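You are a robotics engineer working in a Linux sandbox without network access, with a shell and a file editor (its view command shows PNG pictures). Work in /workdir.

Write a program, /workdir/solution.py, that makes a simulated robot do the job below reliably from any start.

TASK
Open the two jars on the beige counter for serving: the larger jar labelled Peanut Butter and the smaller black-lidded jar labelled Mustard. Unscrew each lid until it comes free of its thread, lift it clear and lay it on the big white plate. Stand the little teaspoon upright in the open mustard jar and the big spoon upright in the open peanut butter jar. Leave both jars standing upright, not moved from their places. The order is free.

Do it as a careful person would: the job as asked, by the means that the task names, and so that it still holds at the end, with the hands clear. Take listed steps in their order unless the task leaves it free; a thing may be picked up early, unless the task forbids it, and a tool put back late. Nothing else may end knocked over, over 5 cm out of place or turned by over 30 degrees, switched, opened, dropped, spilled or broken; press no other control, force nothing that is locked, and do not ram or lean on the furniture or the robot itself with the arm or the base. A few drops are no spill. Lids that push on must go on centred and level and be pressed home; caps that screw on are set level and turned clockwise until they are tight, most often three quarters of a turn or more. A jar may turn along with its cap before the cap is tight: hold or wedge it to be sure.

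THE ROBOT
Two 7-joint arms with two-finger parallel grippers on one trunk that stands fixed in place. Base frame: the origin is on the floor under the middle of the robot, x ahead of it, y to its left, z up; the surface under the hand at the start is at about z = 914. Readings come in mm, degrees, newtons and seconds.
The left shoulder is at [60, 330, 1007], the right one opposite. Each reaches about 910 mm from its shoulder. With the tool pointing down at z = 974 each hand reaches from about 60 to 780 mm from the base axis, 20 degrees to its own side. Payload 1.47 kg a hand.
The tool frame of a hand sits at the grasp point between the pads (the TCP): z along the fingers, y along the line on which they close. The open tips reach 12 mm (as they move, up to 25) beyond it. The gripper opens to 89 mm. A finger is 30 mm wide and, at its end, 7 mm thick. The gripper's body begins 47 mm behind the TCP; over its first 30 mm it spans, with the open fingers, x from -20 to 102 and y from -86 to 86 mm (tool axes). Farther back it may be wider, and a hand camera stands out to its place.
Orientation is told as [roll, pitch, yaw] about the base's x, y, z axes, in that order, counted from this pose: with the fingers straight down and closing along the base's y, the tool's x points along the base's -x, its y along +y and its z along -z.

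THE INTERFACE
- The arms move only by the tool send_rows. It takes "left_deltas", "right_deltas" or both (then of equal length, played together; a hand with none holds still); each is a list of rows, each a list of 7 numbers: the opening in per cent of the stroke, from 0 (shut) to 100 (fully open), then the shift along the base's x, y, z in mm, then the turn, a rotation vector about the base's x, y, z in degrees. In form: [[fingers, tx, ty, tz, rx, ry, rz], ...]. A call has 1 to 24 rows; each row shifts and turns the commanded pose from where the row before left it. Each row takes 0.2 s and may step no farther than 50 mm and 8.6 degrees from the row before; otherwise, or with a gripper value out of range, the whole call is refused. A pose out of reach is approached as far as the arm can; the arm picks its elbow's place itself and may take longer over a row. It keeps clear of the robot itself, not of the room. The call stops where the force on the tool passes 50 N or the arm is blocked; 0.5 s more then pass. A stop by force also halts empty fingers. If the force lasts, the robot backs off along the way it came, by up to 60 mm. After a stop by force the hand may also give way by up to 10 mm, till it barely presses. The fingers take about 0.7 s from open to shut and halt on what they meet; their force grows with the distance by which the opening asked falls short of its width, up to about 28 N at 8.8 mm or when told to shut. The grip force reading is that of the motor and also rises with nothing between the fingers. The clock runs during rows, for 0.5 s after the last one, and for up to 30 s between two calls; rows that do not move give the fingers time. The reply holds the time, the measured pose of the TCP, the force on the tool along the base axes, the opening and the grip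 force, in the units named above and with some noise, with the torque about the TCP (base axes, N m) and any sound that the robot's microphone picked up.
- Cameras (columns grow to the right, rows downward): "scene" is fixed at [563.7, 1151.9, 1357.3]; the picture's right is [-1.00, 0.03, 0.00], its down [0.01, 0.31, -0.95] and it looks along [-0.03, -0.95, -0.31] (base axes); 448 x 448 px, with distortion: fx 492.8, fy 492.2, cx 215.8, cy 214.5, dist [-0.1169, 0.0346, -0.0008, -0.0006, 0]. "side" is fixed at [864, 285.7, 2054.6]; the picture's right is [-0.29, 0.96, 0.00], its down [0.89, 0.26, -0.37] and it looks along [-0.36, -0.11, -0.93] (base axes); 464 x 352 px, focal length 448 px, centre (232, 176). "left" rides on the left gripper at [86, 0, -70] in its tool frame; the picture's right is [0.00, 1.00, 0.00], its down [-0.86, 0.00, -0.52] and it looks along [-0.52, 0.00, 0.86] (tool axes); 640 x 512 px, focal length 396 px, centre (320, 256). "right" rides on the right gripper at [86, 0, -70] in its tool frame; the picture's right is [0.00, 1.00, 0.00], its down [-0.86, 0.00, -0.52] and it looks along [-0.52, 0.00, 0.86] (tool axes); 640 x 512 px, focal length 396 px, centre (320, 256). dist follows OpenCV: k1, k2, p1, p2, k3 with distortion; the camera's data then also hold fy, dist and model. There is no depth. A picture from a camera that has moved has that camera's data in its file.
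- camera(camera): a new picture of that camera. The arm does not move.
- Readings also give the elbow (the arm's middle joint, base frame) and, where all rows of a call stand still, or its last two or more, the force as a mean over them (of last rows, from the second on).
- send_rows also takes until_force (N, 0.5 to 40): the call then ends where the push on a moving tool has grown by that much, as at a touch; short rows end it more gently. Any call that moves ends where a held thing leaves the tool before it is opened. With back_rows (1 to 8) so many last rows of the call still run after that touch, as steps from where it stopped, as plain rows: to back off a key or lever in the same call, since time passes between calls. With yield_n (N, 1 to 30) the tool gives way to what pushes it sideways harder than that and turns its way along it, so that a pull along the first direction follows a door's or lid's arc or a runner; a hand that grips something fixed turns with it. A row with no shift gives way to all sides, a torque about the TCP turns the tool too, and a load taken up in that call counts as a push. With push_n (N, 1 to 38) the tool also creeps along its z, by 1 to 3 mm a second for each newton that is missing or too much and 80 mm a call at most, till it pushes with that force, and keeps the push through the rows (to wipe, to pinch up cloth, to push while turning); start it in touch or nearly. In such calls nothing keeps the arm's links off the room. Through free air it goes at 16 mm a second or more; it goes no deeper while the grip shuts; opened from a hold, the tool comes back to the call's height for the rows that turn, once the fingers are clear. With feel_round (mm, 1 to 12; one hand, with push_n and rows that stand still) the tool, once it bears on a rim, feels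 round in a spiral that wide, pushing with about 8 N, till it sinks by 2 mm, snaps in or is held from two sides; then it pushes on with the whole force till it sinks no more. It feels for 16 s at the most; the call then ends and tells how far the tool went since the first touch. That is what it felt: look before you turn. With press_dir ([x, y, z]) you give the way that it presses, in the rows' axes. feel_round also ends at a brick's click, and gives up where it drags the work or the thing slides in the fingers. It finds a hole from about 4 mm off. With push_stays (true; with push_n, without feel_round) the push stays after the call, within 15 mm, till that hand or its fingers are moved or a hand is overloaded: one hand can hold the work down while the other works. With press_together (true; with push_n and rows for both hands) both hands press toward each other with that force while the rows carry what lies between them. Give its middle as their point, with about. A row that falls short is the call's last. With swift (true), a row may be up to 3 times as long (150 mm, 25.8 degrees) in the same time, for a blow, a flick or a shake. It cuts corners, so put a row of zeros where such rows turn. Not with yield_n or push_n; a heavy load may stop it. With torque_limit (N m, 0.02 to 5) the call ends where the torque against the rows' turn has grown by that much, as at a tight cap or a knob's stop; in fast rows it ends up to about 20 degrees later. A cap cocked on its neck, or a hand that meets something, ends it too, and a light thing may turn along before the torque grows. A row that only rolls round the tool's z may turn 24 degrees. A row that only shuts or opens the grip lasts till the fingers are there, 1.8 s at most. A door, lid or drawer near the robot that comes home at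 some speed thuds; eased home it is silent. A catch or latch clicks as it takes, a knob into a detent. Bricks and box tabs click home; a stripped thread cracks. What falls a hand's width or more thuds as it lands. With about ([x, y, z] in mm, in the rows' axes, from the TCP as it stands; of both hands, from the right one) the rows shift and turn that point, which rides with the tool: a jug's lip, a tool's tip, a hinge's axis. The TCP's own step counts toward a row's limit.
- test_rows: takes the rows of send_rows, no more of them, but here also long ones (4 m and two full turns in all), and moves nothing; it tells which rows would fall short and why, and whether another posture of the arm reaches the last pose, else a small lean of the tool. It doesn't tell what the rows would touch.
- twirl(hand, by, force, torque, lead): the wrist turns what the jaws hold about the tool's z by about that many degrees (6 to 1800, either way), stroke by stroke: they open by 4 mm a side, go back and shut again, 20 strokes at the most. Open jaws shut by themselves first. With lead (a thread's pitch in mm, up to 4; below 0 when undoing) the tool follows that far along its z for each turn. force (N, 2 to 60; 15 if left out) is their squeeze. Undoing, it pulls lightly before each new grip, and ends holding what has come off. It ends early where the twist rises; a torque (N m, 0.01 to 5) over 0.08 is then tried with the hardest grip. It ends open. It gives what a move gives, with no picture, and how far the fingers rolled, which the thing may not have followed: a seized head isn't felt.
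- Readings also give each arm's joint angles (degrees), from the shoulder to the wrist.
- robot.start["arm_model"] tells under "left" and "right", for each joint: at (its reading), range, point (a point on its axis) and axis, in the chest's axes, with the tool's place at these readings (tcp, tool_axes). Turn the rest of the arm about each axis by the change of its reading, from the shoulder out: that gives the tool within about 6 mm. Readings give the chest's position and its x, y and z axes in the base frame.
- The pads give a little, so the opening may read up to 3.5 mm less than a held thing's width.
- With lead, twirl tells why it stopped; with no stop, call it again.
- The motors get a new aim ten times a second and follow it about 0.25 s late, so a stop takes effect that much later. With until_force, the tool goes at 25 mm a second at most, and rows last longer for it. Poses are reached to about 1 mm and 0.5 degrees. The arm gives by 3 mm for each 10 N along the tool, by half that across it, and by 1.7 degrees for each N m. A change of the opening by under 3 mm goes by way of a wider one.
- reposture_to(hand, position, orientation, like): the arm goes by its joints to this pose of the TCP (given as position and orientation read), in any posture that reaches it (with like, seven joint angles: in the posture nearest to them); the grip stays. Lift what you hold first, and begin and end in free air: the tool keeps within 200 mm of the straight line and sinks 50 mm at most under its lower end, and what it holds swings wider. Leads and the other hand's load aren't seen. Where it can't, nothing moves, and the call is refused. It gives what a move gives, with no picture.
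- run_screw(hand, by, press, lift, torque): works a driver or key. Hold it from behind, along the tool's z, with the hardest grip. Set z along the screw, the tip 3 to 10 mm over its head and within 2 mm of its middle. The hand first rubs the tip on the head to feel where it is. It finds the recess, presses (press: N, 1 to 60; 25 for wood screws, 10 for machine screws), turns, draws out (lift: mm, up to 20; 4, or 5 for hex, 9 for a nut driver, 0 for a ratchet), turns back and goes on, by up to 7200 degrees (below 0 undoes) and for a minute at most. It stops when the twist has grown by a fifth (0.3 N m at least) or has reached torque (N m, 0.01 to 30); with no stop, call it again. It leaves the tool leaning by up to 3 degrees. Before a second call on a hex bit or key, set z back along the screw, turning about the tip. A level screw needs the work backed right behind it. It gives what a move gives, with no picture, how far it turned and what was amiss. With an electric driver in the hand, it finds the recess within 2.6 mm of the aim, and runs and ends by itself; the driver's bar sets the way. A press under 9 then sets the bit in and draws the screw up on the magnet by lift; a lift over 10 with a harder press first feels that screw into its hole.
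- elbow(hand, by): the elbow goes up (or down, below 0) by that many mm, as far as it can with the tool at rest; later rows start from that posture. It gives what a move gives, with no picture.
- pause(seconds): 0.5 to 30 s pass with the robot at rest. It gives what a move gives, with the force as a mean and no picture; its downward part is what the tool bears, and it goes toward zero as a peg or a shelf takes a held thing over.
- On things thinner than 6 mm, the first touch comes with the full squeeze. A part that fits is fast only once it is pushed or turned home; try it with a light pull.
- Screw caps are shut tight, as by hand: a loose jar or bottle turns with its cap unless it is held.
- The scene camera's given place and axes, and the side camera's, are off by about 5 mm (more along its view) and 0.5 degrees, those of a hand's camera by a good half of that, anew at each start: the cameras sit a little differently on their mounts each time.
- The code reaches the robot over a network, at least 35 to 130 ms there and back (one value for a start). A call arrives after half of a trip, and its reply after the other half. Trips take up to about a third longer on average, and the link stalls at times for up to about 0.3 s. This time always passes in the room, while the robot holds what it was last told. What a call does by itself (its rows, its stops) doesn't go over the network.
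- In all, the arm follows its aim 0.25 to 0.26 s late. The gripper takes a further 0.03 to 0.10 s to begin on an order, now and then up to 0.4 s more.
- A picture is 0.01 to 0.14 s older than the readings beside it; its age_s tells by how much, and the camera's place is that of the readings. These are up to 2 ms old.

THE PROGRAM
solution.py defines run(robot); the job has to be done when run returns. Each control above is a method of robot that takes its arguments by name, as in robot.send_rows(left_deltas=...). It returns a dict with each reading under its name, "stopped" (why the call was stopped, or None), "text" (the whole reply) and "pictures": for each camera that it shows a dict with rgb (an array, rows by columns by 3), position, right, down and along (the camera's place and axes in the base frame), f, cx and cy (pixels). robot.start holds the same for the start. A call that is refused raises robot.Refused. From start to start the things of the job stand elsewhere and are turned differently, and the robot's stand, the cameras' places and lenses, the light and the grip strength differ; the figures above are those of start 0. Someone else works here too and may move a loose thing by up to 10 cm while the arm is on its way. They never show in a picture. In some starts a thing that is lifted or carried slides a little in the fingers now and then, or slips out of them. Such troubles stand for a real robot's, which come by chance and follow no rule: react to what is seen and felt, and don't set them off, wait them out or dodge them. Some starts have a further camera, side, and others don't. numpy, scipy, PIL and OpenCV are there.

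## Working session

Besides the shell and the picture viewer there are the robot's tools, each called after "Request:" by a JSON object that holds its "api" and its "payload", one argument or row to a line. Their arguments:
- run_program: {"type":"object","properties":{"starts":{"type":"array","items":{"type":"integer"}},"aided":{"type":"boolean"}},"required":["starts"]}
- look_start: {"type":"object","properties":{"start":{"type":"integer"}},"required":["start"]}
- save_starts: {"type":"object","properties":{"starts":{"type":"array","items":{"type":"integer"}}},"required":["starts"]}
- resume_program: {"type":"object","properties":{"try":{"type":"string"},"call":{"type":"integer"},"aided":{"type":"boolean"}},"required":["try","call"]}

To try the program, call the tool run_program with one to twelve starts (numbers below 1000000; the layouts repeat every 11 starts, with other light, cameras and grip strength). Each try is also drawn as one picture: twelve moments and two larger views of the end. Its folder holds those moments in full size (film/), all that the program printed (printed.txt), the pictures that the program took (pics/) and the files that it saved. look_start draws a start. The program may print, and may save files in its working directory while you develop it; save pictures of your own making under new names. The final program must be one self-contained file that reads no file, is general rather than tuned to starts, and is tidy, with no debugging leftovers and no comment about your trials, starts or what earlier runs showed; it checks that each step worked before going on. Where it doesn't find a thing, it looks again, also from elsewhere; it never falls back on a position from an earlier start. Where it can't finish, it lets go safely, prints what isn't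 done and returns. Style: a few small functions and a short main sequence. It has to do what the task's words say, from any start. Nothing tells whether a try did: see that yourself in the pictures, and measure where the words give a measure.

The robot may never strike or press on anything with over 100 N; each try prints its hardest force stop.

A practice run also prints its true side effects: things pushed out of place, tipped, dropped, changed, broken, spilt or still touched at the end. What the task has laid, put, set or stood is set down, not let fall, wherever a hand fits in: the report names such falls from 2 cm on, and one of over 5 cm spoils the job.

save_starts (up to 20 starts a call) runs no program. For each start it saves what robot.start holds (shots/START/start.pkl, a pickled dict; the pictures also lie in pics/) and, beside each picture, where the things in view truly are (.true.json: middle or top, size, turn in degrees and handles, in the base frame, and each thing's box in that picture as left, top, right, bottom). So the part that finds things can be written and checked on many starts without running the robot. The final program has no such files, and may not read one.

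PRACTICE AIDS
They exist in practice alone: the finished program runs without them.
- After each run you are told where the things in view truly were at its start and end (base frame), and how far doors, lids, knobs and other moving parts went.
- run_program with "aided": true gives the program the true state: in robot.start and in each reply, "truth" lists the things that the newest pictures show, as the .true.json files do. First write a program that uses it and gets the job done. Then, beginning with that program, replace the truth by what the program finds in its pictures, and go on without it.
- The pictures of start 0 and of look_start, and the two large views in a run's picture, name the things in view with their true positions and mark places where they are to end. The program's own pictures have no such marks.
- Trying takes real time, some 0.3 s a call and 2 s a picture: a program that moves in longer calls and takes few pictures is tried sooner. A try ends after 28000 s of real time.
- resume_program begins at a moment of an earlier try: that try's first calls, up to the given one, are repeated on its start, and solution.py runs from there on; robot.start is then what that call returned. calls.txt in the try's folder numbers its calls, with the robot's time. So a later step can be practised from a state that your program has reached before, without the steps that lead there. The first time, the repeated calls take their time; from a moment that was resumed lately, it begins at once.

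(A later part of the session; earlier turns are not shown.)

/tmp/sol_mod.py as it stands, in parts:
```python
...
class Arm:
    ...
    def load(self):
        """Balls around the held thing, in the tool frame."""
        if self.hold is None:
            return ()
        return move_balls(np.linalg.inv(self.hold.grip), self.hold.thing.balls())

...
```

```bash
cd /workdir; cat src/f_skills.py src/g_main.py
```

```text
# ---------------------------------------------------------------- picking and placing

HOVER = 90
AZIMUTHS = range(0, 360, 15)


def from_above(pose):
    return [shift(z=HOVER) @ pose, shift(z=HOVER / 3) @ pose, pose]


def plans_at(arm, hold, places, posts):
    """Plans that take or put a thing from above; places maps each place to its cost."""
    scripts = [(place, cost, from_above(place.frame @ hold.grip)) for place, cost in places.items()]
    return plans_for(arm, scripts, posts, hold.width + 15)


def free_places(scene, thing, headings):
    """Places on the middle of the counter with room for a thing; the cost grows to the sides."""
    spots = [Place(x, y) for x in range(500, 701, 65) for y in range(-480, 481, 60)]
    places = [spot._replace(heading=heading) for spot in spots for heading in headings]
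    return {place: abs(place.y) / 40 for place in places if scene.room_for(thing, place) > 30}


def feel_to(arm, pose, beyond=0, slack=4):
    """Go gently to a pose, or down beyond it till the tool touches; it has to end near it."""
    arm.follow([shift(z=-beyond) @ pose], speed=20, until_force=3)
    if np.linalg.norm(arm.pose[:3, 3] - pose[:3, 3]) > slack:
        raise Trouble(f"the {arm.side} hand met something on its way")


def close_on(arm, thing, width):
    if abs(arm.grip(0) - width) > 4:
        raise Trouble(f"the {arm.side} hand has no proper hold of the {thing.name}")


def let_go(arm, *away):
    """Open the fingers a little, draw the hand back and open them fully."""
    arm.grip(arm.gap + 14)
    arm.hold = None
    arm.follow(away, speed=80)
    arm.grip(OPEN)


def pick_up(scene, plan, hold):
    """Take a thing that lies on the counter or the plate."""
    arm, thing = plan.arm, hold.thing
    scene.go_to(plan)
    scene.places[thing] = plan.choice
    above, near, grip = from_above(scene.confirm(take_picture(arm), thing).frame @ hold.grip)
    try:
        arm.grip(hold.width + 18)
        arm.glide(above, near)
        arm.settle(near)
        feel_to(arm, grip, beyond=4 if isinstance(thing, Spoon) else 0)
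        close_on(arm, thing, hold.width)
    except Trouble:
        let_go(arm, above)
        raise
    arm.hold = hold
    del scene.places[thing]
    arm.glide(above, speed=70)


def put_down(scene, arm, place):
    """Lower what the hand holds till it rests, let go of it and see that it lies there."""
    thing = arm.hold.thing
    above, near, grip = from_above(place.frame @ arm.hold.grip)
    try:
        arm.glide(near)
        feel_to(arm, grip, beyond=15, slack=25)
        if arm.pose[2, 3] > grip[2, 3] + 4:
            arm.follow([grip], speed=15, until_force=7)
    except Trouble:
        arm.follow([above])
        raise
    let_go(arm, above)
    scene.places[thing] = place
    scene.confirm(take_picture(arm), thing)


def set_aside(scene, arm):
    """Put what a hand holds down on a free part of the counter."""
    places = free_places(scene, arm.hold.thing, AZIMUTHS[::3])
    plan = best(plans_at(arm, arm.hold, places, scene.posts()), f"put the {arm.hold.thing.name} down")
    scene.go_to(plan)
    put_down(scene, arm, plan.choice)


# ---------------------------------------------------------------- the lids

STROKE = 60
RISE_PER_STROKE = 0.7
LID_PITCHES = (90, 75, 105, 60, 120, 45, 35)


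def lid_hold(lid, pitch):
    """Pinch of a lid's rim with the lowest corner of the fingers just above its underside."""
    slope = math.cos(math.radians(pitch))
    inward = min(15, 3 / max(abs(slope), 0.01))
    tips = shift(math.copysign(15 - inward, slope), 0, -tip_reach(2 * lid.radius))
    return Hold(lid, shift(z=1.5 + inward * abs(slope)) @ aim(0, pitch) @ tips, 2 * lid.radius)


def plans_to_plate(scene, arm, hold):
    """Plans that lay a lid in the plate's well; the first goes far, to leave the other room."""
    plate, lid = scene.place(PLATE), hold.thing
    inward = math.degrees(math.atan2(arm.model.shoulder[1] - plate.y, -plate.x))
    first = not any(scene.on_plate(jar.lid) for jar in JARS if jar.lid != lid)
    angles = (-110, 110, -145, 145) if first else range(-180, 180, 30)
    spots = [plate.moved(WELL_RADIUS - lid.radius - 6, inward + angle) for angle in angles]
    places = {spot._replace(height=WELL_FLOOR, heading=heading): 0
              for spot in spots if scene.room_for(lid, spot, PLATE) > 8 for heading in AZIMUTHS}
    return plans_at(arm, hold, places, scene.posts(PLATE, lid))


def laying_costs(scene, arm, lid):
    """For each pitch of the hand on a lid, how awkward it then is to get it on the plate."""
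    return {pitch: abs(pitch - 90) / 4 - max(
        (plan.merit for plan in plans_to_plate(scene, arm, lid_hold(lid, pitch))), default=-70)
        for pitch in LID_PITCHES}


def holding(jar, place, azimuth, pitch):
    """Poses that bring the open hand round a jar from the side."""
    grip = shift(place.x, place.y, COUNTER + 0.55 * jar.height) @ aim(azimuth, pitch) @ shift(z=-5)
    return [shift(z=50) @ grip @ shift(z=-75), grip @ shift(z=-75), grip @ shift(z=-38), grip]


def turning(jar, place, azimuth, pitch):
    """Poses that lead down to a lid, through one stroke and up again."""
    grip = lid_hold(jar.lid, pitch).grip
    stroke = [place._replace(heading=azimuth + angle).frame @ grip
              for angle in np.linspace(-STROKE / 2, STROKE / 2, 5)]
    return [shift(z=HOVER) @ stroke[2], shift(z=30) @ stroke[0], *stroke, shift(z=30) @ stroke[-1]]


def plan_unscrewing(scene, jar):
    """The best plan for turning a lid; its partner is the other arm's for holding the jar."""
    place, posts = scene.place(jar.lid), scene.posts(jar, jar.lid)
    holds = [((azimuth, pitch), pitch / 2, holding(jar, place, azimuth, pitch))
             for azimuth in range(0, 360, 10) for pitch in (10, 16, 24)]
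    plans = []
    for arm in scene.arms:
        turns = [((azimuth, pitch), cost, turning(jar, place, azimuth, pitch))
                 for pitch, cost in laying_costs(scene, arm, jar.lid).items() for azimuth in AZIMUTHS]
        plans += paired(best_of(plans_for(arm, turns, posts, OPEN), 120),
                        best_of(plans_for(arm.other, holds, posts, OPEN, 12), 70, each=2), 16)
    return best(plans, f"unscrew the {jar.lid.name}")


def turn_till_free(arm, lid, stroke):
    """Turn a lid anticlockwise, stroke by stroke, till it follows a light pull."""
    for count in range(15):
        rises = RISE_PER_STROKE * np.minimum(np.linspace(count, count + 1, len(stroke)), 6)
        poses = [shift(z=rise) @ pose for rise, pose in zip(rises, stroke)]
        if count:
            arm.grip(arm.gap + 14)
            arm.glide(*poses[::-1], spin=40)
        close_on(arm, lid, 2 * lid.radius)
        arm.glide(*poses[1:], spin=30 if count else 15)
        if not arm.follow([shift(z=7) @ poses[-1]], speed=8, until_force=3.5):
            return
        arm.follow([poses[-1]])
    raise Trouble(f"the {lid.name} does not come free")


def unscrew(scene, jar):
    """Hold a jar with one hand while the other unscrews its lid and lifts it clear."""
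    plan = plan_unscrewing(scene, jar)
    turner, holder = plan.arm, plan.partner.arm
    scene.go_to(plan.partner)
    scene.go_to(plan, make_room=False)
    place = scene.confirm(take_picture(turner), jar.lid)
    raised, before, _, around = holding(jar, place, *plan.partner.choice)
    holder.glide(before)
    try:
        feel_to(holder, around)
        close_on(holder, jar, 2 * jar.radius)
        place = scene.confirm(take_picture(turner), jar.lid)
        above, near, *stroke, clear = turning(jar, place, *plan.choice)
        try:
            turner.glide(above, near)
            feel_to(turner, stroke[0])
            turn_till_free(turner, jar.lid, stroke)
            feel_to(turner, clear)
        except Trouble:
            let_go(turner, shift(z=30) @ turner.commanded, above)
            raise
        turner.hold = lid_hold(jar.lid, plan.choice[1])
        scene.places[jar] = Place(*scene.places.pop(jar.lid)[:2])
        feel_to(holder, around, beyond=5)
    finally:
        holder.grip(OPEN)
        holder.follow([before, raised])
    turner.glide(above)


def take_lid(scene, lid):
    """Pick up a lid that lies on the counter, in a way that suits laying it on the plate."""
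    place = scene.place(lid)
    posts = scene.posts(lid, PLATE) if place.height else scene.posts(lid)
    options = [(plan, lid_hold(lid, pitch)) for arm in scene.arms
               for pitch, cost in laying_costs(scene, arm, lid).items()
               for plan in plans_at(arm, lid_hold(lid, pitch), {
                   place._replace(heading=heading): cost for heading in AZIMUTHS}, posts)[:1]]
    plan = best([plan for plan, _ in options], f"take the {lid.name}")
    pick_up(scene, plan, next(hold for option, hold in options if option is plan))


def lay_lid(scene, arm):
    """Lay the held lid on the plate, or aside where this grip does not reach that far."""
    plans = plans_to_plate(scene, arm, arm.hold)
    if not plans:
        set_aside(scene, arm)
        return
    scene.go_to(plans[0])
    before = scene.place(PLATE)
    now, spot = scene.confirm(take_picture(arm), PLATE), plans[0].choice
    put_down(scene, arm, spot._replace(x=spot.x + now.x - before.x, y=spot.y + now.y - before.y))


def work_on_lid(scene, jar):
    """Take the next step toward the lid lying on the plate."""
    if arm := scene.hand_with(jar.lid):
        lay_lid(scene, arm)
    elif scene.is_shut(jar):
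        unscrew(scene, jar)
    else:
        take_lid(scene, jar.lid)


# ---------------------------------------------------------------- the spoons

LEAN = 8


def handle_hold(jar):
    """Pinch of a spoon's handle that leaves enough of it free to reach the jar's floor."""
    middle = jar.spoon.length / 2 - (jar.height - JAR_FLOOR) - 10 - 15
    return Hold(jar.spoon, shift(middle, 0, tip_reach(18)) @ aim(180, 90), jar.spoon.length / 18)


def neck_hold(spoon, side, pitch, roll):
    """Pinch of a spoon's neck, which stands high enough for a leaning hand."""
    grip = turn("x", roll) @ aim(side, pitch) @ shift(z=-tip_reach(18))
    corners = np.array([(x, y, tip_reach(18)) for x in (-15, 15) for y in (-10, 10)])
    return Hold(spoon, shift(z=-apply(grip, corners)[:, 2].min()) @ grip, 5.5)


def standing(jar, place, azimuth, grip):
    """Poses that lower a spoon into a jar, lean it on the far side of the rim and leave it."""
    length = jar.spoon.length
    foot = jar.lid.radius - 7.5 - (jar.height - JAR_FLOOR) * math.tan(math.radians(LEAN))
    from_tip = aim(180, 90).T @ shift(-length / 2, 0, -0.045 * length) @ grip
    stages = ((0, jar.height + 50, 0), (0, jar.height + 10, 0), (0, jar.height - length / 3, 0),
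              (foot, JAR_FLOOR + 8, LEAN), (foot, JAR_FLOOR, LEAN))
    poses = [shift(*place.moved(aside, azimuth)[:2], COUNTER + height) @ aim(azimuth, lean) @ from_tip
             for aside, height, lean in stages]
    return [*poses, shift(z=20) @ poses[-1] @ shift(z=-80)]


def plans_to_jar(scene, jar, arm):
    scripts = [(azimuth, 0, standing(jar, scene.place(jar), azimuth, handle_hold(jar).grip))
               for azimuth in AZIMUTHS]
    return plans_for(arm, scripts, scene.posts(jar, jar.spoon), 25, 12)


def shift_spoon(scene, jar, arms):
    """Move a spoon to a free place where one of the arms can take it by its handle."""
    spoon, place, posts = jar.spoon, scene.place(jar.spoon), scene.posts(jar.spoon)
    places = free_places(scene, spoon, place.heading + np.array([0, -45, 45]))
    places = {new: new.distance(place) / 30 + abs(new.heading - place.heading) / 30 for new in places}
    goals = best_of([plan for arm in arms for plan in plans_at(arm, handle_hold(jar), places, posts)], 12)
    goals = {goal.choice: -goal.merit for goal in goals}
    leans = list(itertools.product((0, 180), range(45, 136, 15), range(-30, 31, 10)))
    scripts = [(lean, abs(lean[1] - 90) / 8 + abs(lean[2]) / 4,
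                from_above(place.frame @ neck_hold(spoon, *lean).grip)) for lean in leans]
    plans = [replace(take, partner=put, merit=take.merit + put.merit)
             for arm in scene.arms for take in best_of(plans_for(arm, scripts, posts, 20), 5)
             for put in plans_at(arm, neck_hold(spoon, *take.choice), goals, posts)[:1]]
    plan = best(plans, f"reach the {spoon.name}")
    pick_up(scene, replace(plan, choice=place), neck_hold(spoon, *plan.choice))
    scene.go_to(plan.partner)
    put_down(scene, plan.arm, plan.partner.choice)


def take_spoon(scene, jar):
    arms = [arm for arm in scene.arms if plans_to_jar(scene, jar, arm)]
    hold, here = handle_hold(jar), {scene.place(jar.spoon): 0}
    plans = [plan for arm in arms for _ in range(3)
             for plan in plans_at(arm, hold, here, scene.posts(jar.spoon)) if plan.merit > -35]
    if plans:
        pick_up(scene, best(plans, "take it"), hold)
    else:
        shift_spoon(scene, jar, arms)


def plan_standing(scene, jar, arm):
    """The best plan for lowering the spoon; its partner aims the other camera at it, sideways."""
    def cost(plan, view):
        across = abs(direction(plan.choice - view.choice[0])[1])
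        return 20 * (1 - across) if across > 0.6 else np.inf

    point = (*scene.place(jar)[:2], COUNTER + jar.height + 25)
    options = {(azimuth, slant, distance): abs(slant - 50) / 5 + distance / 25
               for azimuth in AZIMUTHS for slant in (35, 50, 65) for distance in (290, 380)}
    pairs = paired(best_of(plans_to_jar(scene, jar, arm), 40, each=2),
                   best_of(scene.views(arm.other, point, options), 100), 60, cost)
    return best(pairs, f"reach the {jar.name}")


def stand_spoon(scene, jar, arm):
    """Stand the held spoon, bowl down, on the floor of its jar."""
    plan = plan_standing(scene, jar, arm)
    scene.go_to(plan)
    scene.go_to(plan.partner, make_room=False)
    picture = take_picture(arm.other)
    place, grip = scene.confirm(picture, jar), find_grip(picture, arm)
    above, mouth, inside, low, floor, away = standing(jar, place, plan.choice, grip)
    try:
        arm.glide(above, mouth, speed=50)
        arm.settle(mouth)
        feel_to(arm, inside)
        feel_to(arm, low)
        feel_to(arm, floor, beyond=10, slack=8)
    except Trouble:
        arm.follow([inside, above] if arm.pose[2, 3] < inside[2, 3] else [above], speed=30)
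        raise
    arm.grip(arm.gap + 6)
    let_go(arm, away)
    if not is_standing(take_picture(arm), jar, place):
        raise Trouble(f"the {jar.spoon.name} does not stand in the {jar.name}")
    scene.standing.add(jar)


def work_on_spoon(scene, jar):
    """Take the next step toward the spoon standing in its jar."""
    arm = scene.hand_with(jar.spoon)
    if not arm:
        take_spoon(scene, jar)
    elif np.allclose(arm.hold.grip, handle_hold(jar).grip):
        stand_spoon(scene, jar, arm)
    else:
        set_aside(scene, arm)


# ---------------------------------------------------------------- the job

def recover(scene):
    """Find out what the hands still hold, open the empty ones and look everything over."""
    for arm in scene.arms:
        if arm.hold and abs(arm.grip(0) - arm.hold.width) > 4:
            arm.hold = None
        if not arm.hold:
            arm.grip(OPEN)
    scene.survey()


def pursue(scene, work, jar, is_done):
    """Work on a part of the job till it is done or there has been too much trouble."""
    troubles, in_doubt = 0, not scene.places
    for _ in range(14):
        try:
            if in_doubt:
                recover(scene)
                in_doubt = False
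            if is_done() or troubles > 4:
                break
            work(scene, jar)
        except Trouble as trouble:
            print(f"Trouble: {trouble}.")
            troubles, in_doubt = troubles + 1, True
    for arm in scene.arms:
        if arm.hold:
            set_aside(scene, arm)


def run(robot):
    scene = Scene(robot)
    for jar in JARS:
        pursue(scene, work_on_lid, jar, lambda: scene.on_plate(jar.lid))
    for jar in JARS:
        pursue(scene, work_on_spoon, jar, lambda: jar in scene.standing or scene.is_shut(jar))
    for arm in scene.arms:
        scene.park(arm)
```

```bash
cd /workdir; cat dev/aided.py dev/st0.py dev/trace.py dev/fake.py dev/showlog.py dev/load.py
```

```text
# ---- practice only: the true state stands in for the pictures
import pickle
LOG=[]
def truth_places(truth):
    out={}
    for t in truth:
        n=t['name']; c=t['centre']
        if n=='lid':
            jar=MUSTARD if max(t['size'])<60 else PEANUT
            h=c[2]-COUNTER-jar.lid.height/2
            if h<130: out[jar.lid]=Place(c[0],c[1],jar.lid_seat if h>40 else 6 if h>3 else 0)
        elif n in('spoon','teaspoon'):
            if t['tilt']<45 and c[2]<COUNTER+40: out[(PEANUT if n=='spoon' else MUSTARD).spoon]=Place(c[0],c[1],0,t['yaw'])
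        else:
            k={'dinner plate':PLATE,'salt shaker':SHAKER,MUSTARD.name:MUSTARD,PEANUT.name:PEANUT}.get(n)
            if k: out[k]=Place(*c[:2])
    return out
def take_picture(arm):
    import inspect
    arm.rest()
    o=arm.robot.camera(camera=arm.side); p=dict(o['pictures'][arm.side]); p['truth']=o['truth']
    p['by']=[f.function for f in inspect.stack()[1:4]]; p['side']=arm.side
    p['readings']={k:v for k,v in arm.readings.items() if k.startswith(('left_','right_','time'))}
    p['holds']={a.side:a.hold and (a.hold.thing.name,a.hold.grip,a.hold.width) for a in(arm,arm.other)}
    q=dict(p); q['png']=cv2.imencode('.png',q.pop('rgb'))[1]; LOG.append(q)
    pickle.dump({'model':{k:arm.robot.start[k] for k in('arm_model','chest position')},'log':LOG},open('log.pkl','wb'))
    return p
def find_all(pictures,held):
    out={}
    for p in pictures: out.update(truth_places(p['truth']))
    return {k:v for k,v in out.items() if k not in held}
def find_near(picture,thing,place):
    p=truth_places(picture['truth']).get(thing)
    if thing==PLATE: print('   lids',[(t['centre'],t['tilt']) for t in picture['truth'] if t['name']=='lid' and t['centre'][2]>1000])
    if p and p.distance(place)>3: print('   MOVED',thing.name,place,p)
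    return p and (p if isinstance(thing,Spoon) else p._replace(heading=place.heading))
def spoon_truth(picture,spoon): return [t for t in picture['truth'] if t['name']==('spoon' if spoon.length>150 else 'teaspoon')]
def find_grip(picture,arm):
    sp=arm.hold.thing; grip=arm.hold.grip
    for t in spoon_truth(picture,sp): print('   in hand off',(apply(np.linalg.inv(arm.pose),np.array([t['centre']]))[0]-apply(np.linalg.inv(grip),np.array([[0,0,.05*sp.length]]))[0]).round(1),'tilt',t['tilt'])
    return grip
def is_standing(picture,jar,place):
    t=spoon_truth(picture,jar.spoon); print('   stands',[(x['centre'],x['tilt']) for x in t])
    return bool(t) and t[0]['tilt']>55
ST0={'arm_model': {'left': {'at': [54.41, -23.51, -9.83, 79.68, -4.68, 123.44, -137.21], 'range': [[-175.0, 175.0], [-116.0, 118.0], [-175.0, 175.0], [-3.0, 181.0], [-175.0, 175.0], [-95.0, 178.0], [-175.0, 175.0]], 'point': [[60.0, 330.0, 0.0], [60.0, 330.0, 0.0], [-8.0, 425.1, 268.7], [26.9, 391.7, 289.3], [209.7, 231.1, 542.5], [209.7, 231.1, 542.5], [265.4, 179.5, 445.5]], 'axis': [[0.0, 0.0, -1.0], [0.8132, 0.582, 0.0], [0.2322, -0.3244, -0.917], [0.7101, 0.7008, -0.0681], [-0.6123, 0.5669, -0.5511], [0.6794, 0.7338, 0.0], [0.0, 0.0, 1.0]], 'slides': [False, False, False, False, False, False, False], 'tcp': [265.4, 179.5, 295.7], 'tool_axes': [[-1.0, 0.0001, 0.0], [0.0001, 1.0, 0.0], [0.0, 0.0, -1.0]]}, 'right': {'at': [38.86, -13.7, 4.27, 82.51, 1.14, 111.08, -136.49], 'range': [[-175.0, 175.0], [-116.0, 118.0], [-175.0, 175.0], [-3.0, 181.0], [-175.0, 175.0], [-95.0, 178.0], [-175.0, 175.0]], 'point': [[60.0, -330.0, 0.0], [60.0, -330.0, 0.0], [6.0, -373.5, 284.7], [43.1, -338.6, 297.1], [253.9, -137.2, 492.9], [253.9, -137.2, 492.9], [309.1, -84.9, 396.0]], 'axis': [[0.0, 0.0, 1.0], [-0.6274, 0.7787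, 0.0], [-0.1844, -0.1486, 0.9716], [-0.682, 0.7312, -0.0176], [0.6777, 0.6408, 0.3607], [-0.6873, 0.7264, 0.001], [0.0001, 0.0015, -1.0]], 'slides': [False, False, False, False, False, False, False], 'tcp': [309.2, -84.6, 246.2], 'tool_axes': [[-1.0, 0.0016, -0.0001], [0.0016, 1.0, 0.0015], [0.0001, 0.0015, -1.0]]}}, 'chest position': [-0.1, 0.0, 1007.0]}
# ---- practice only: tracing
import time, os
def _short(v):
    if isinstance(v,Plan): return f'<{v.arm.side} {np.round(v.choice).tolist()} merit {v.merit:.1f}>'+(_short(v.partner) if v.partner else '')
    if isinstance(v,(Round,Spoon)): return v.name
    if isinstance(v,Hold): return 'hold '+v.thing.name
    if isinstance(v,Place): return str(np.round(v).tolist())
    if isinstance(v,Arm): return v.side
    if isinstance(v,str): return v
    if isinstance(v,(tuple,list)) and v and isinstance(v[0],Plan): return ' '.join(map(_short,v[:2]))
    return ''
_RD={}
def _wrap(name):
    f=globals()[name]
    def g(*a,**k):
        t=time.process_time()
        try: r=f(*a,**k)
        except Exception as e:
            print(f"[{_RD['r']['time']:.0f}] {name} {' '.join(map(_short,a))} !! {e!r}",flush=True); raise
        arm=[x for x in a if isinstance(x,Arm)]
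        print(f"[{_RD['r']['time']:.0f}] {name} {' '.join(filter(None,map(_short,a)))} -> {_short(r)} cpu {time.process_time()-t:.1f}",(f"z {arm[0].pose[2,3]:.1f} gap {arm[0].gap}" if arm else ''),flush=True); return r
    globals()[name]=g
for _n in 'plan_unscrewing unscrew take_lid lay_lid shift_spoon stand_spoon pick_up put_down set_aside recover'.split(): _wrap(_n)
_send=Arm.send
def _send2(self,rows,**k):
    s=_send(self,rows,**k)
    if s and 'as much as was asked' not in s: print('   STOP',self.side,s,self.reading('position'))
    if abs(sum(r[6] for r in rows))>40 and self.opening==0 and np.abs(self.reading('moment')).max()>.25: print('   stroke M',self.reading('moment'),'F',self.reading('wrist_force'),'gap',self.gap,[(t['name'][:4],t['yaw'],t['centre']) for t in self.readings.get('truth',[]) if t['name'][:3] in('lid','mus','pea') and math.dist(t['centre'][:2],self.pose[:2,3])<40])
    return s
Arm.send=_send2
_swing=Arm.swing
def _swing2(self,q):
    try: _swing(self,q)
    except self.robot.Refused as e: print('   REFUSED',self.side,self.joints.round(),q.round(),e); raise
    if np.abs(self.joints-q).max()>16: print('   swing off',self.side,q.round(),(self.joints-q).round())
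Arm.swing=_swing2
_init=Scene.__init__
def _init2(self,robot):
    if 'arm_model' not in robot.start: robot.start.update(ST0)
    _init(self,robot); _RD['r']=self.arms[0].readings
Scene.__init__=_init2
"""kinematic stand-in for the robot, to test the planning on many layouts"""
import sys,time,math,io,contextlib; sys.path.insert(0,'/workdir/dev')
from load import *
S=load('g'); import numpy as np
from scipy.spatial.transform import Rotation as Rot
exec(open('/workdir/dev/aided.py').read(),S.__dict__)
exec(open('/workdir/dev/trace.py').read(),S.__dict__)
class Fake:
    class Refused(Exception): pass
    def __init__(s,st,places):
        s.start=st; s.K={h:S.Kinematics(st,h) for h in('left','right')}; s.q={h:np.array(st[h+'_joint angles']) for h in s.K}
        s.cmd={h:s.K[h].poses(s.q[h][None])[0] for h in s.K}; s.gap={h:89. for h in s.K}; s.t=0; s.worst=99; s.lim=99; s.calls=0; s.places=places
    def out(s):
        s.calls+=1; d={'stopped':None,'time':s.t}
        for h in s.K:
            P=s.K[h].poses(s.q[h][None])[0]
            d.update({h+'_position':P[:3,3],h+'_orientation':Rot.from_matrix(P[:3,:3]@S.TOOL_DOWN).as_euler('xyz',degrees=True),h+'_joint angles':s.q[h],h+'_finger_gap':s.gap[h],h+'_mean force':[0,0,0],h+'_moment':[0,0,0],h+'_wrist_force':[0,0,0]})
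        return d
    def check(s):
        d=S.distance_between(*[s.K[h].balls(s.q[h][None],s.gap[h]) for h in s.K])[0,0]; 
        if d<s.worst:
            import inspect; s.worst=d; s.where=[f'{f.function}:{f.lineno}' for f in inspect.stack()[2:9] if 'sol_mod' in f.filename][1:] if d<5 else ''
        for h in s.K: s.lim=min(s.lim,np.minimum(s.q[h]-s.K[h].limits[:,0],s.K[h].limits[:,1]-s.q[h]).min())
    def send_rows(s,left_deltas=None,right_deltas=None,**k):
        h='left' if left_deltas else 'right'
        for r in left_deltas or right_deltas:
            assert np.linalg.norm(r[1:4])<=50 and np.linalg.norm(r[4:])<=8.6 and 0<=r[0]<=100,r
            c=s.cmd[h].copy(); c[:3,3]+=r[1:4]; c[:3,:3]=Rot.from_rotvec(r[4:],degrees=True).as_matrix()@c[:3,:3]; s.cmd[h]=c
            s.q[h]=s.K[h].solve(s.q[h][None],c[None],3)[0][0]; s.t+=.2
            if r[0]>0: s.gap[h]=r[0]*.89
            s.check()
        s.t+=.6; return s.out()
    def reposture_to(s,hand,position,orientation,like):
        q0=s.q[hand]; s.t+=.6+np.abs(like-q0).max()/50
        for f in np.linspace(0,1,12): s.q[hand]=q0+(np.array(like)-q0)*f; s.check()
        s.cmd[hand]=s.K[hand].poses(s.q[hand][None])[0]; return s.out()
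    def pause(s,seconds): s.t+=seconds; return s.out()
def close_on(arm,thing,width): arm.opening=0; arm.robot.gap[arm.side]=width; arm.grip(0)
S.close_on=close_on
_feel=S.feel_to
S.feel_to=lambda arm,pose,beyond=0,slack=4:_feel(arm,pose,0,slack)
def ttf(arm,lid,stroke):
    for i in range(5):
        if i: arm.grip(arm.gap+14); arm.glide(*stroke[::-1],spin=40)
        close_on(arm,lid,2*lid.radius); arm.glide(*stroke[1:],spin=30)
S.turn_till_free=ttf
S.take_picture=lambda arm:arm
S.find_near=lambda p,t,place:place
S.find_grip=lambda p,arm:arm.hold.grip
S.is_standing=lambda *a:True
SC=[]
_i=S.Scene.__init__
def ini(self,r): _i(self,r); SC.append(self)
S.Scene.__init__=ini
S.find_all=lambda pics,held: dict(SC[-1].places) or dict(pics[0].robot.places)
SHK={0:(682,-200),4:(850,-35)}
def layout(seed):
    s=seed%11; th=truth(s)
    if s+11<20: th.update({k:v for k,v in truth(s+11).items() if k not in th})
    P=S.truth_places(th.values())
    if s in SHK: P[S.SHAKER]=S.Place(*SHK[s])
    if seed>=11:
        rng=np.random.default_rng(seed); sc=S.Scene.__new__(S.Scene); sc.places=P; sc.standing=set()
        for k in rng.permutation(5)[:3]:
            t=[S.MUSTARD,S.PEANUT,S.PLATE,S.MUSTARD.spoon,S.PEANUT.spoon][k]
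            for _ in range(30):
                n=P[t].moved(rng.uniform(30,100),rng.uniform(0,360),rng.uniform(-180,180) if k>2 else 0)
                if sc.room_for(t,n,getattr(t,'lid',None))>35 and 330<n.x<900:
                    P[t]=n
                    if k<2: P[t.lid]=n._replace(height=t.lid_seat)
                    break
    return pickle.load(open(f'/workdir/shots/{seed%20}/start.pkl','rb')),P
if __name__=='__main__':
    import warnings; warnings.simplefilter('ignore')
    verbose='-v' in sys.argv
    for seed in [int(a) for a in sys.argv[1:] if a!='-v']:
        st,P=layout(seed); r=Fake(st,P); buf=io.StringIO(); t=time.process_time()
        with contextlib.redirect_stdout(buf):
            try: S.run(r)
            except S.Trouble as e: print('Trouble FINAL',e)
        sc=SC[-1]; txt=buf.getvalue()
        print('seed',seed,'lids',[sc.on_plate(j.lid) for j in S.JARS],'spoons',len(sc.standing),'time %.0f calls %d cpu %.0f armroom %.0f limit %.0f'%(r.t,r.calls,time.process_time()-t,r.worst,r.lim),r.where,'aside',txt.count('set_aside'),'shift',txt.count('shift_spoon'),dict(S.Counter(l[9:] for l in txt.splitlines() if l.startswith('Trouble'))),flush=True)
        if verbose: print({k.name:np.round(v).tolist() for k,v in P.items()}); print('\n'.join(l for l in txt.splitlines() if 'stroke' not in l))
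import sys,pickle,cv2,numpy as np
L=pickle.load(open(sys.argv[1]+'/log.pkl','rb'))['log']
idx=[int(a) for a in sys.argv[2:]] or range(len(L))
ims=[]
for i in idx:
    p=L[i]; im=cv2.imdecode(p['png'],1)[...,::-1].copy()
    if len(idx)>6: im=cv2.resize(im,(400,320),interpolation=cv2.INTER_AREA)
    cv2.putText(im,f"{i} {p['side']} {p['by'][0]} {p['readings']['time']:.0f}",(3,14),0,.5,(0,255,0),1); ims.append(im)
c=4 if len(idx)>6 else 3 if len(idx)>4 else 2
while len(ims)%c: ims.append(ims[0]*0)
cv2.imwrite('/tmp/m.png',np.vstack([np.hstack(ims[i:i+c]) for i in range(0,len(ims),c)]))
import glob,sys,pickle,json,types
def load(upto='z'):
    src=''.join(open(f).read() for f in sorted(glob.glob('/workdir/src/*.py')) if f.split('/')[-1][0]<=upto)
    open('/tmp/sol_mod.py','w').write(src)
    sys.path.insert(0,'/tmp')
    import sol_mod
    return sol_mod
def truth(s):
    th={}
    for f in glob.glob(f'/workdir/shots/{s}/pics/*.true.json'):
        for t in json.load(open(f))['things']:
            n=t['name']
            if n=='lid': n='black lid' if t['size'][0]<60 else 'orange lid'
            th[n]=t
    return th
```

```bash
cd /workdir; ls runs; python dev/showlog.py runs/021_start4; python - <<'E'
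import pickle
L=pickle.load(open('/workdir/runs/021_start4/log.pkl','rb'))['log']
print(L[0].keys())
for t in L[0]['truth']: print(t)
print(L[0]['readings'])
E
cat shots/0/pics/000_left.json; ls shots/0/pics
```

```text
002_start0
003_start0
004_start0
005_start0
006_start0
007_start0
008_start0
009_start0
010_start0
011_start0
012_start0
013_start0
014_start0
015_start0
016_start0
016_start1
016_start4
017_start2
017_start4
018_start2
019_start2
020_start2
021_start10
021_start12
021_start3
021_start4
021_start5
021_start7
022_start12
022_start3
022_start4
022_start7
023_start0
023_start11
023_start13
023_start14
023_start15
023_start17
023_start2
023_start3
023_start4
023_start6
023_start8
023_start9
dict_keys(['position', 'right', 'down', 'along', 'f', 'cx', 'cy', 'age_s', 'truth', 'by', 'side', 'readings', 'holds', 'png'])
{'name': 'peanut butter jar', 'centre': [564.0, 266.0, 969.0], 'size': [78.0, 78.0, 110.0], 'yaw': -27.0, 'tilt': 0, 'foot_top_z': [914.0, 1024.0]}
{'name': 'dinner plate', 'centre': [879.0, 240.0, 926.0], 'size': [270.0, 266.0, 25.0], 'yaw': 161.0, 'tilt': 0, 'foot_top_z': [914.0, 939.0]}
{'name': 'mustard jar', 'centre': [533.0, 101.0, 957.0], 'size': [60.0, 60.0, 86.0], 'yaw': -16.0, 'tilt': 0, 'foot_top_z': [914.0, 1000.0]}
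{'name': 'teaspoon', 'centre': [573.0, -97.0, 921.0], 'size': [140.0, 29.0, 14.0], 'yaw': 12.0, 'tilt': 0, 'foot_top_z': [914.0, 928.0], 'handles': [[554.0, -101.0, 921.0]]}
{'name': 'spoon', 'centre': [521.0, 456.0, 923.0], 'size': [189.0, 39.0, 18.0], 'yaw': -90.0, 'tilt': 0, 'foot_top_z': [914.0, 932.0], 'handles': [[521.0, 482.0, 922.0]]}
{'name': 'lid', 'centre': [564.0, 266.0, 1017.0], 'size': [74.0, 73.0, 20.0], 'yaw': -27.0, 'tilt': 0, 'foot_top_z': [1007.0, 1027.0]}
{'name': 'lid', 'centre': [533.0, 101.0, 997.0], 'size': [51.0, 51.0, 13.0], 'yaw': -16.0, 'tilt': 0, 'foot_top_z': [990.0, 1003.0]}
{'time': 6.2, 'left_position': [582.2, 420.3, 1289.5], 'left_orientation': [0.0, 31.3, -179.9], 'left_wrist_force': [-0.6, -0.4, -0.4], 'left_moment': [-0.01, 0.01, -0.01], 'left_finger_gap': 88.8, 'left_finger_force': 0.0, 'left_joint angles': [3.0, -5.4, -14.1, 81.2, 4.7, 73.3, -11.4], 'left_elbow': [84.1, 342.7, 1302.9], 'right_position': [320.4, -0.6, 1215.1], 'right_orientation': [0.0, 0.0, 0.0], 'right_wrist_force': [-0.9, 0.1, -0.7], 'right_moment': [0.01, -0.02, 0.0], 'right_finger_gap': 89.0, 'right_finger_force': 0.1, 'right_joint angles': [44.9, -4.3, 6.3, 80.2, 0.5, 104.1, -128.7], 'right_elbow': [78.2, -304.0, 1300.3], 'left_mean force': [-0.06, -0.12, 0.18], 'right_mean force': [-0.04, -0.03, 0.15]}
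{"position": [179.3, 179.5, 1371.2], "right": [0.0003, 1.0, 0.0011], "down": [0.8555, -0.0009, 0.5178], "along": [0.5178, 0.0008, -0.8555], "f": 395.9, "cx": 320.0, "cy": 256.0, "age_s": 0.113}000_left.json
000_left.png
000_left.true.json
000_right.json
000_right.png
000_right.true.json
000_scene.json
000_scene.png
000_scene.true.json
000_side.json
000_side.png
000_side.true.json
```

View /tmp/m.png

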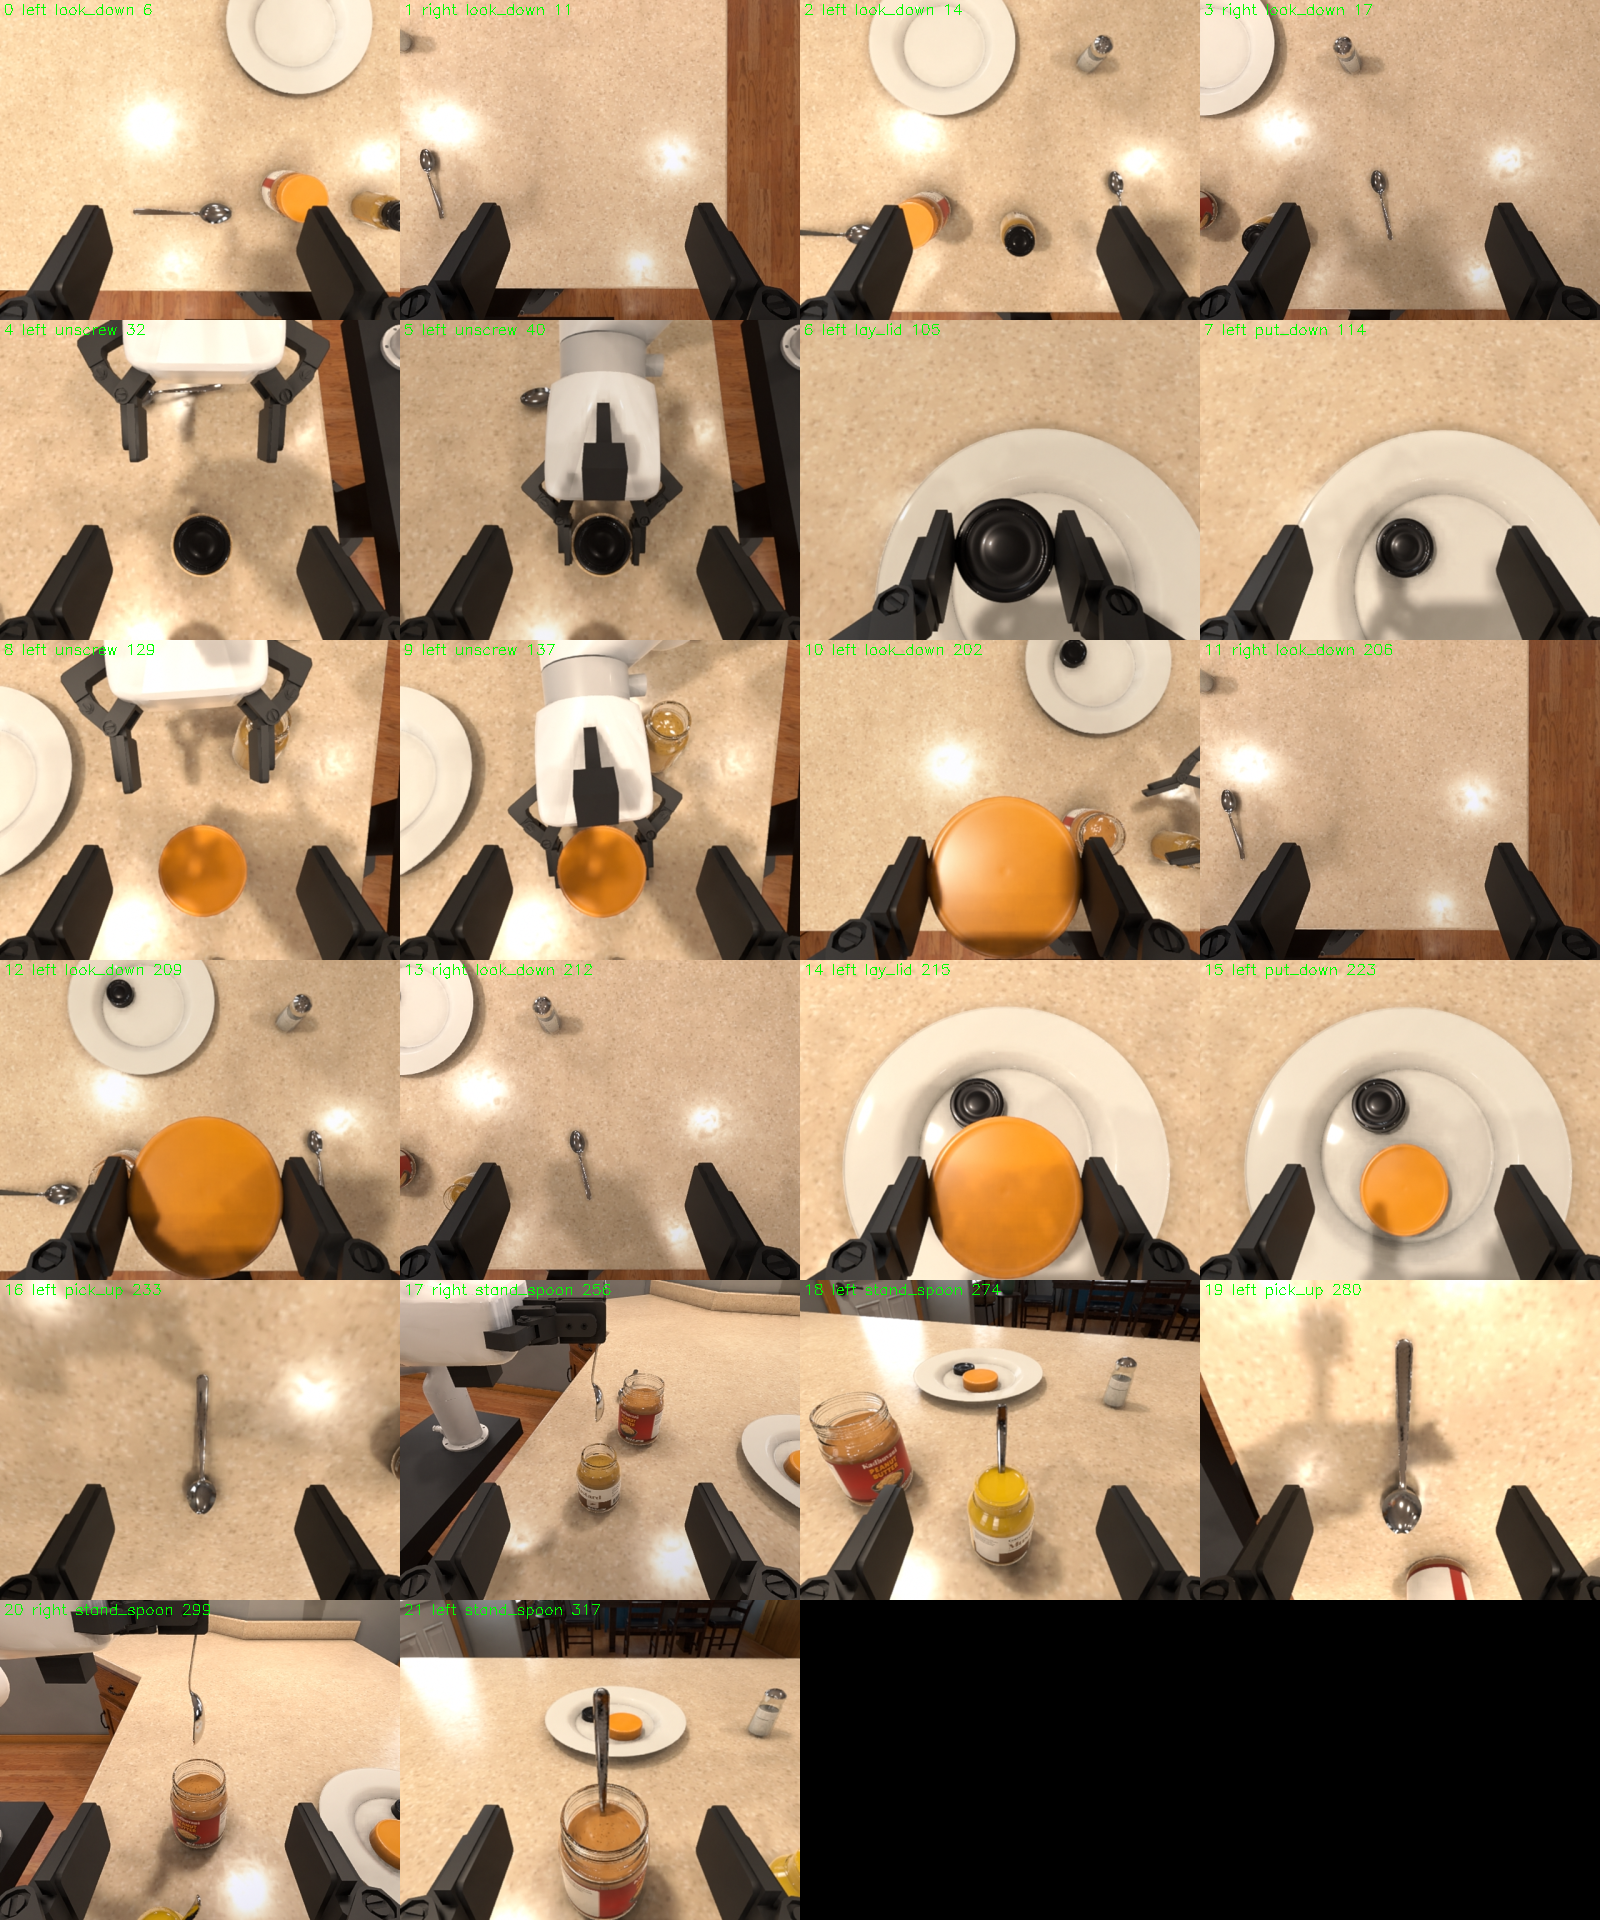

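```bash
cd /workdir; cat > dev/logs.py <<'E'
import pickle,glob,cv2,numpy as np
def logs(pat='runs/0[12]*'):
    for d in sorted(glob.glob('/workdir/'+pat)):
        try: D=pickle.load(open(d+'/log.pkl','rb'))
        except Exception as e: continue
        if not isinstance(D,dict) or 'log' not in D: continue
        for p in D['log']: p['rgb']=cv2.imdecode(p['png'],1)
        yield d.split('/')[-1],D
E
python - <<'E'
import sys; sys.path.insert(0,'/workdir/dev')
from logs import *
ims=[]
for n,D in logs():
    print(n,len(D['log']),end='; ')
    if n in('021_start4','023_start0','023_start9','023_start13'):
        p=D['log'][1]; im=p['rgb'][...,::-1]
        im=(255*(im/255.)**.5).astype(np.uint8)
        c=np.hstack([im[300:512,20:220],im[300:512,420:620]])
        ims.append(cv2.resize(c,None,fx=2,fy=2,interpolation=cv2.INTER_CUBIC))
cv2.imwrite('/tmp/m.png',np.vstack([np.hstack(ims[:2]),np.hstack(ims[2:])]))
import math
c,s=math.cos(math.radians(31.2)),math.sin(math.radians(31.2))
for P in [(15,44.5,12),(15,51.5,12),(-15,44.5,12),(-15,51.5,12),(15,44.5,-20),(-15,44.5,-20)]:
    d=np.array(P)-(86,0,-70); z=d@(-s,0,c); print(P,320-395.9*d[1]/z,256+395.9*(d@(-c,0,-s))/z)
E
```

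```text
016_start0 6; 016_start1 47; 016_start4 8; 017_start2 18; 017_start4 35; 021_start10 20; 021_start12 25; 021_start3 24; 021_start4 22; 021_start5 38; 021_start7 20; 022_start12 4; 022_start3 4; 022_start4 4; 022_start7 4; 023_start0 4; 023_start11 4; 023_start13 4; 023_start14 4; 023_start15 4; 023_start17 4; 023_start2 4; 023_start3 4; 023_start4 4; 023_start6 4; 023_start8 4; 023_start9 4; (15, 44.5, 12) 155.22647683331223 323.58546222720423
(15, 51.5, 12) 129.30704622282204 323.58546222720423
(-15, 44.5, 12) 176.13699107035816 397.9671709075156
(-15, 51.5, 12) 153.50685483423476 397.9671709075156
(15, 44.5, -20) 98.52967944267394 429.34164467644814
(-15, 44.5, -20) 134.72556300326443 507.8501613265081
```

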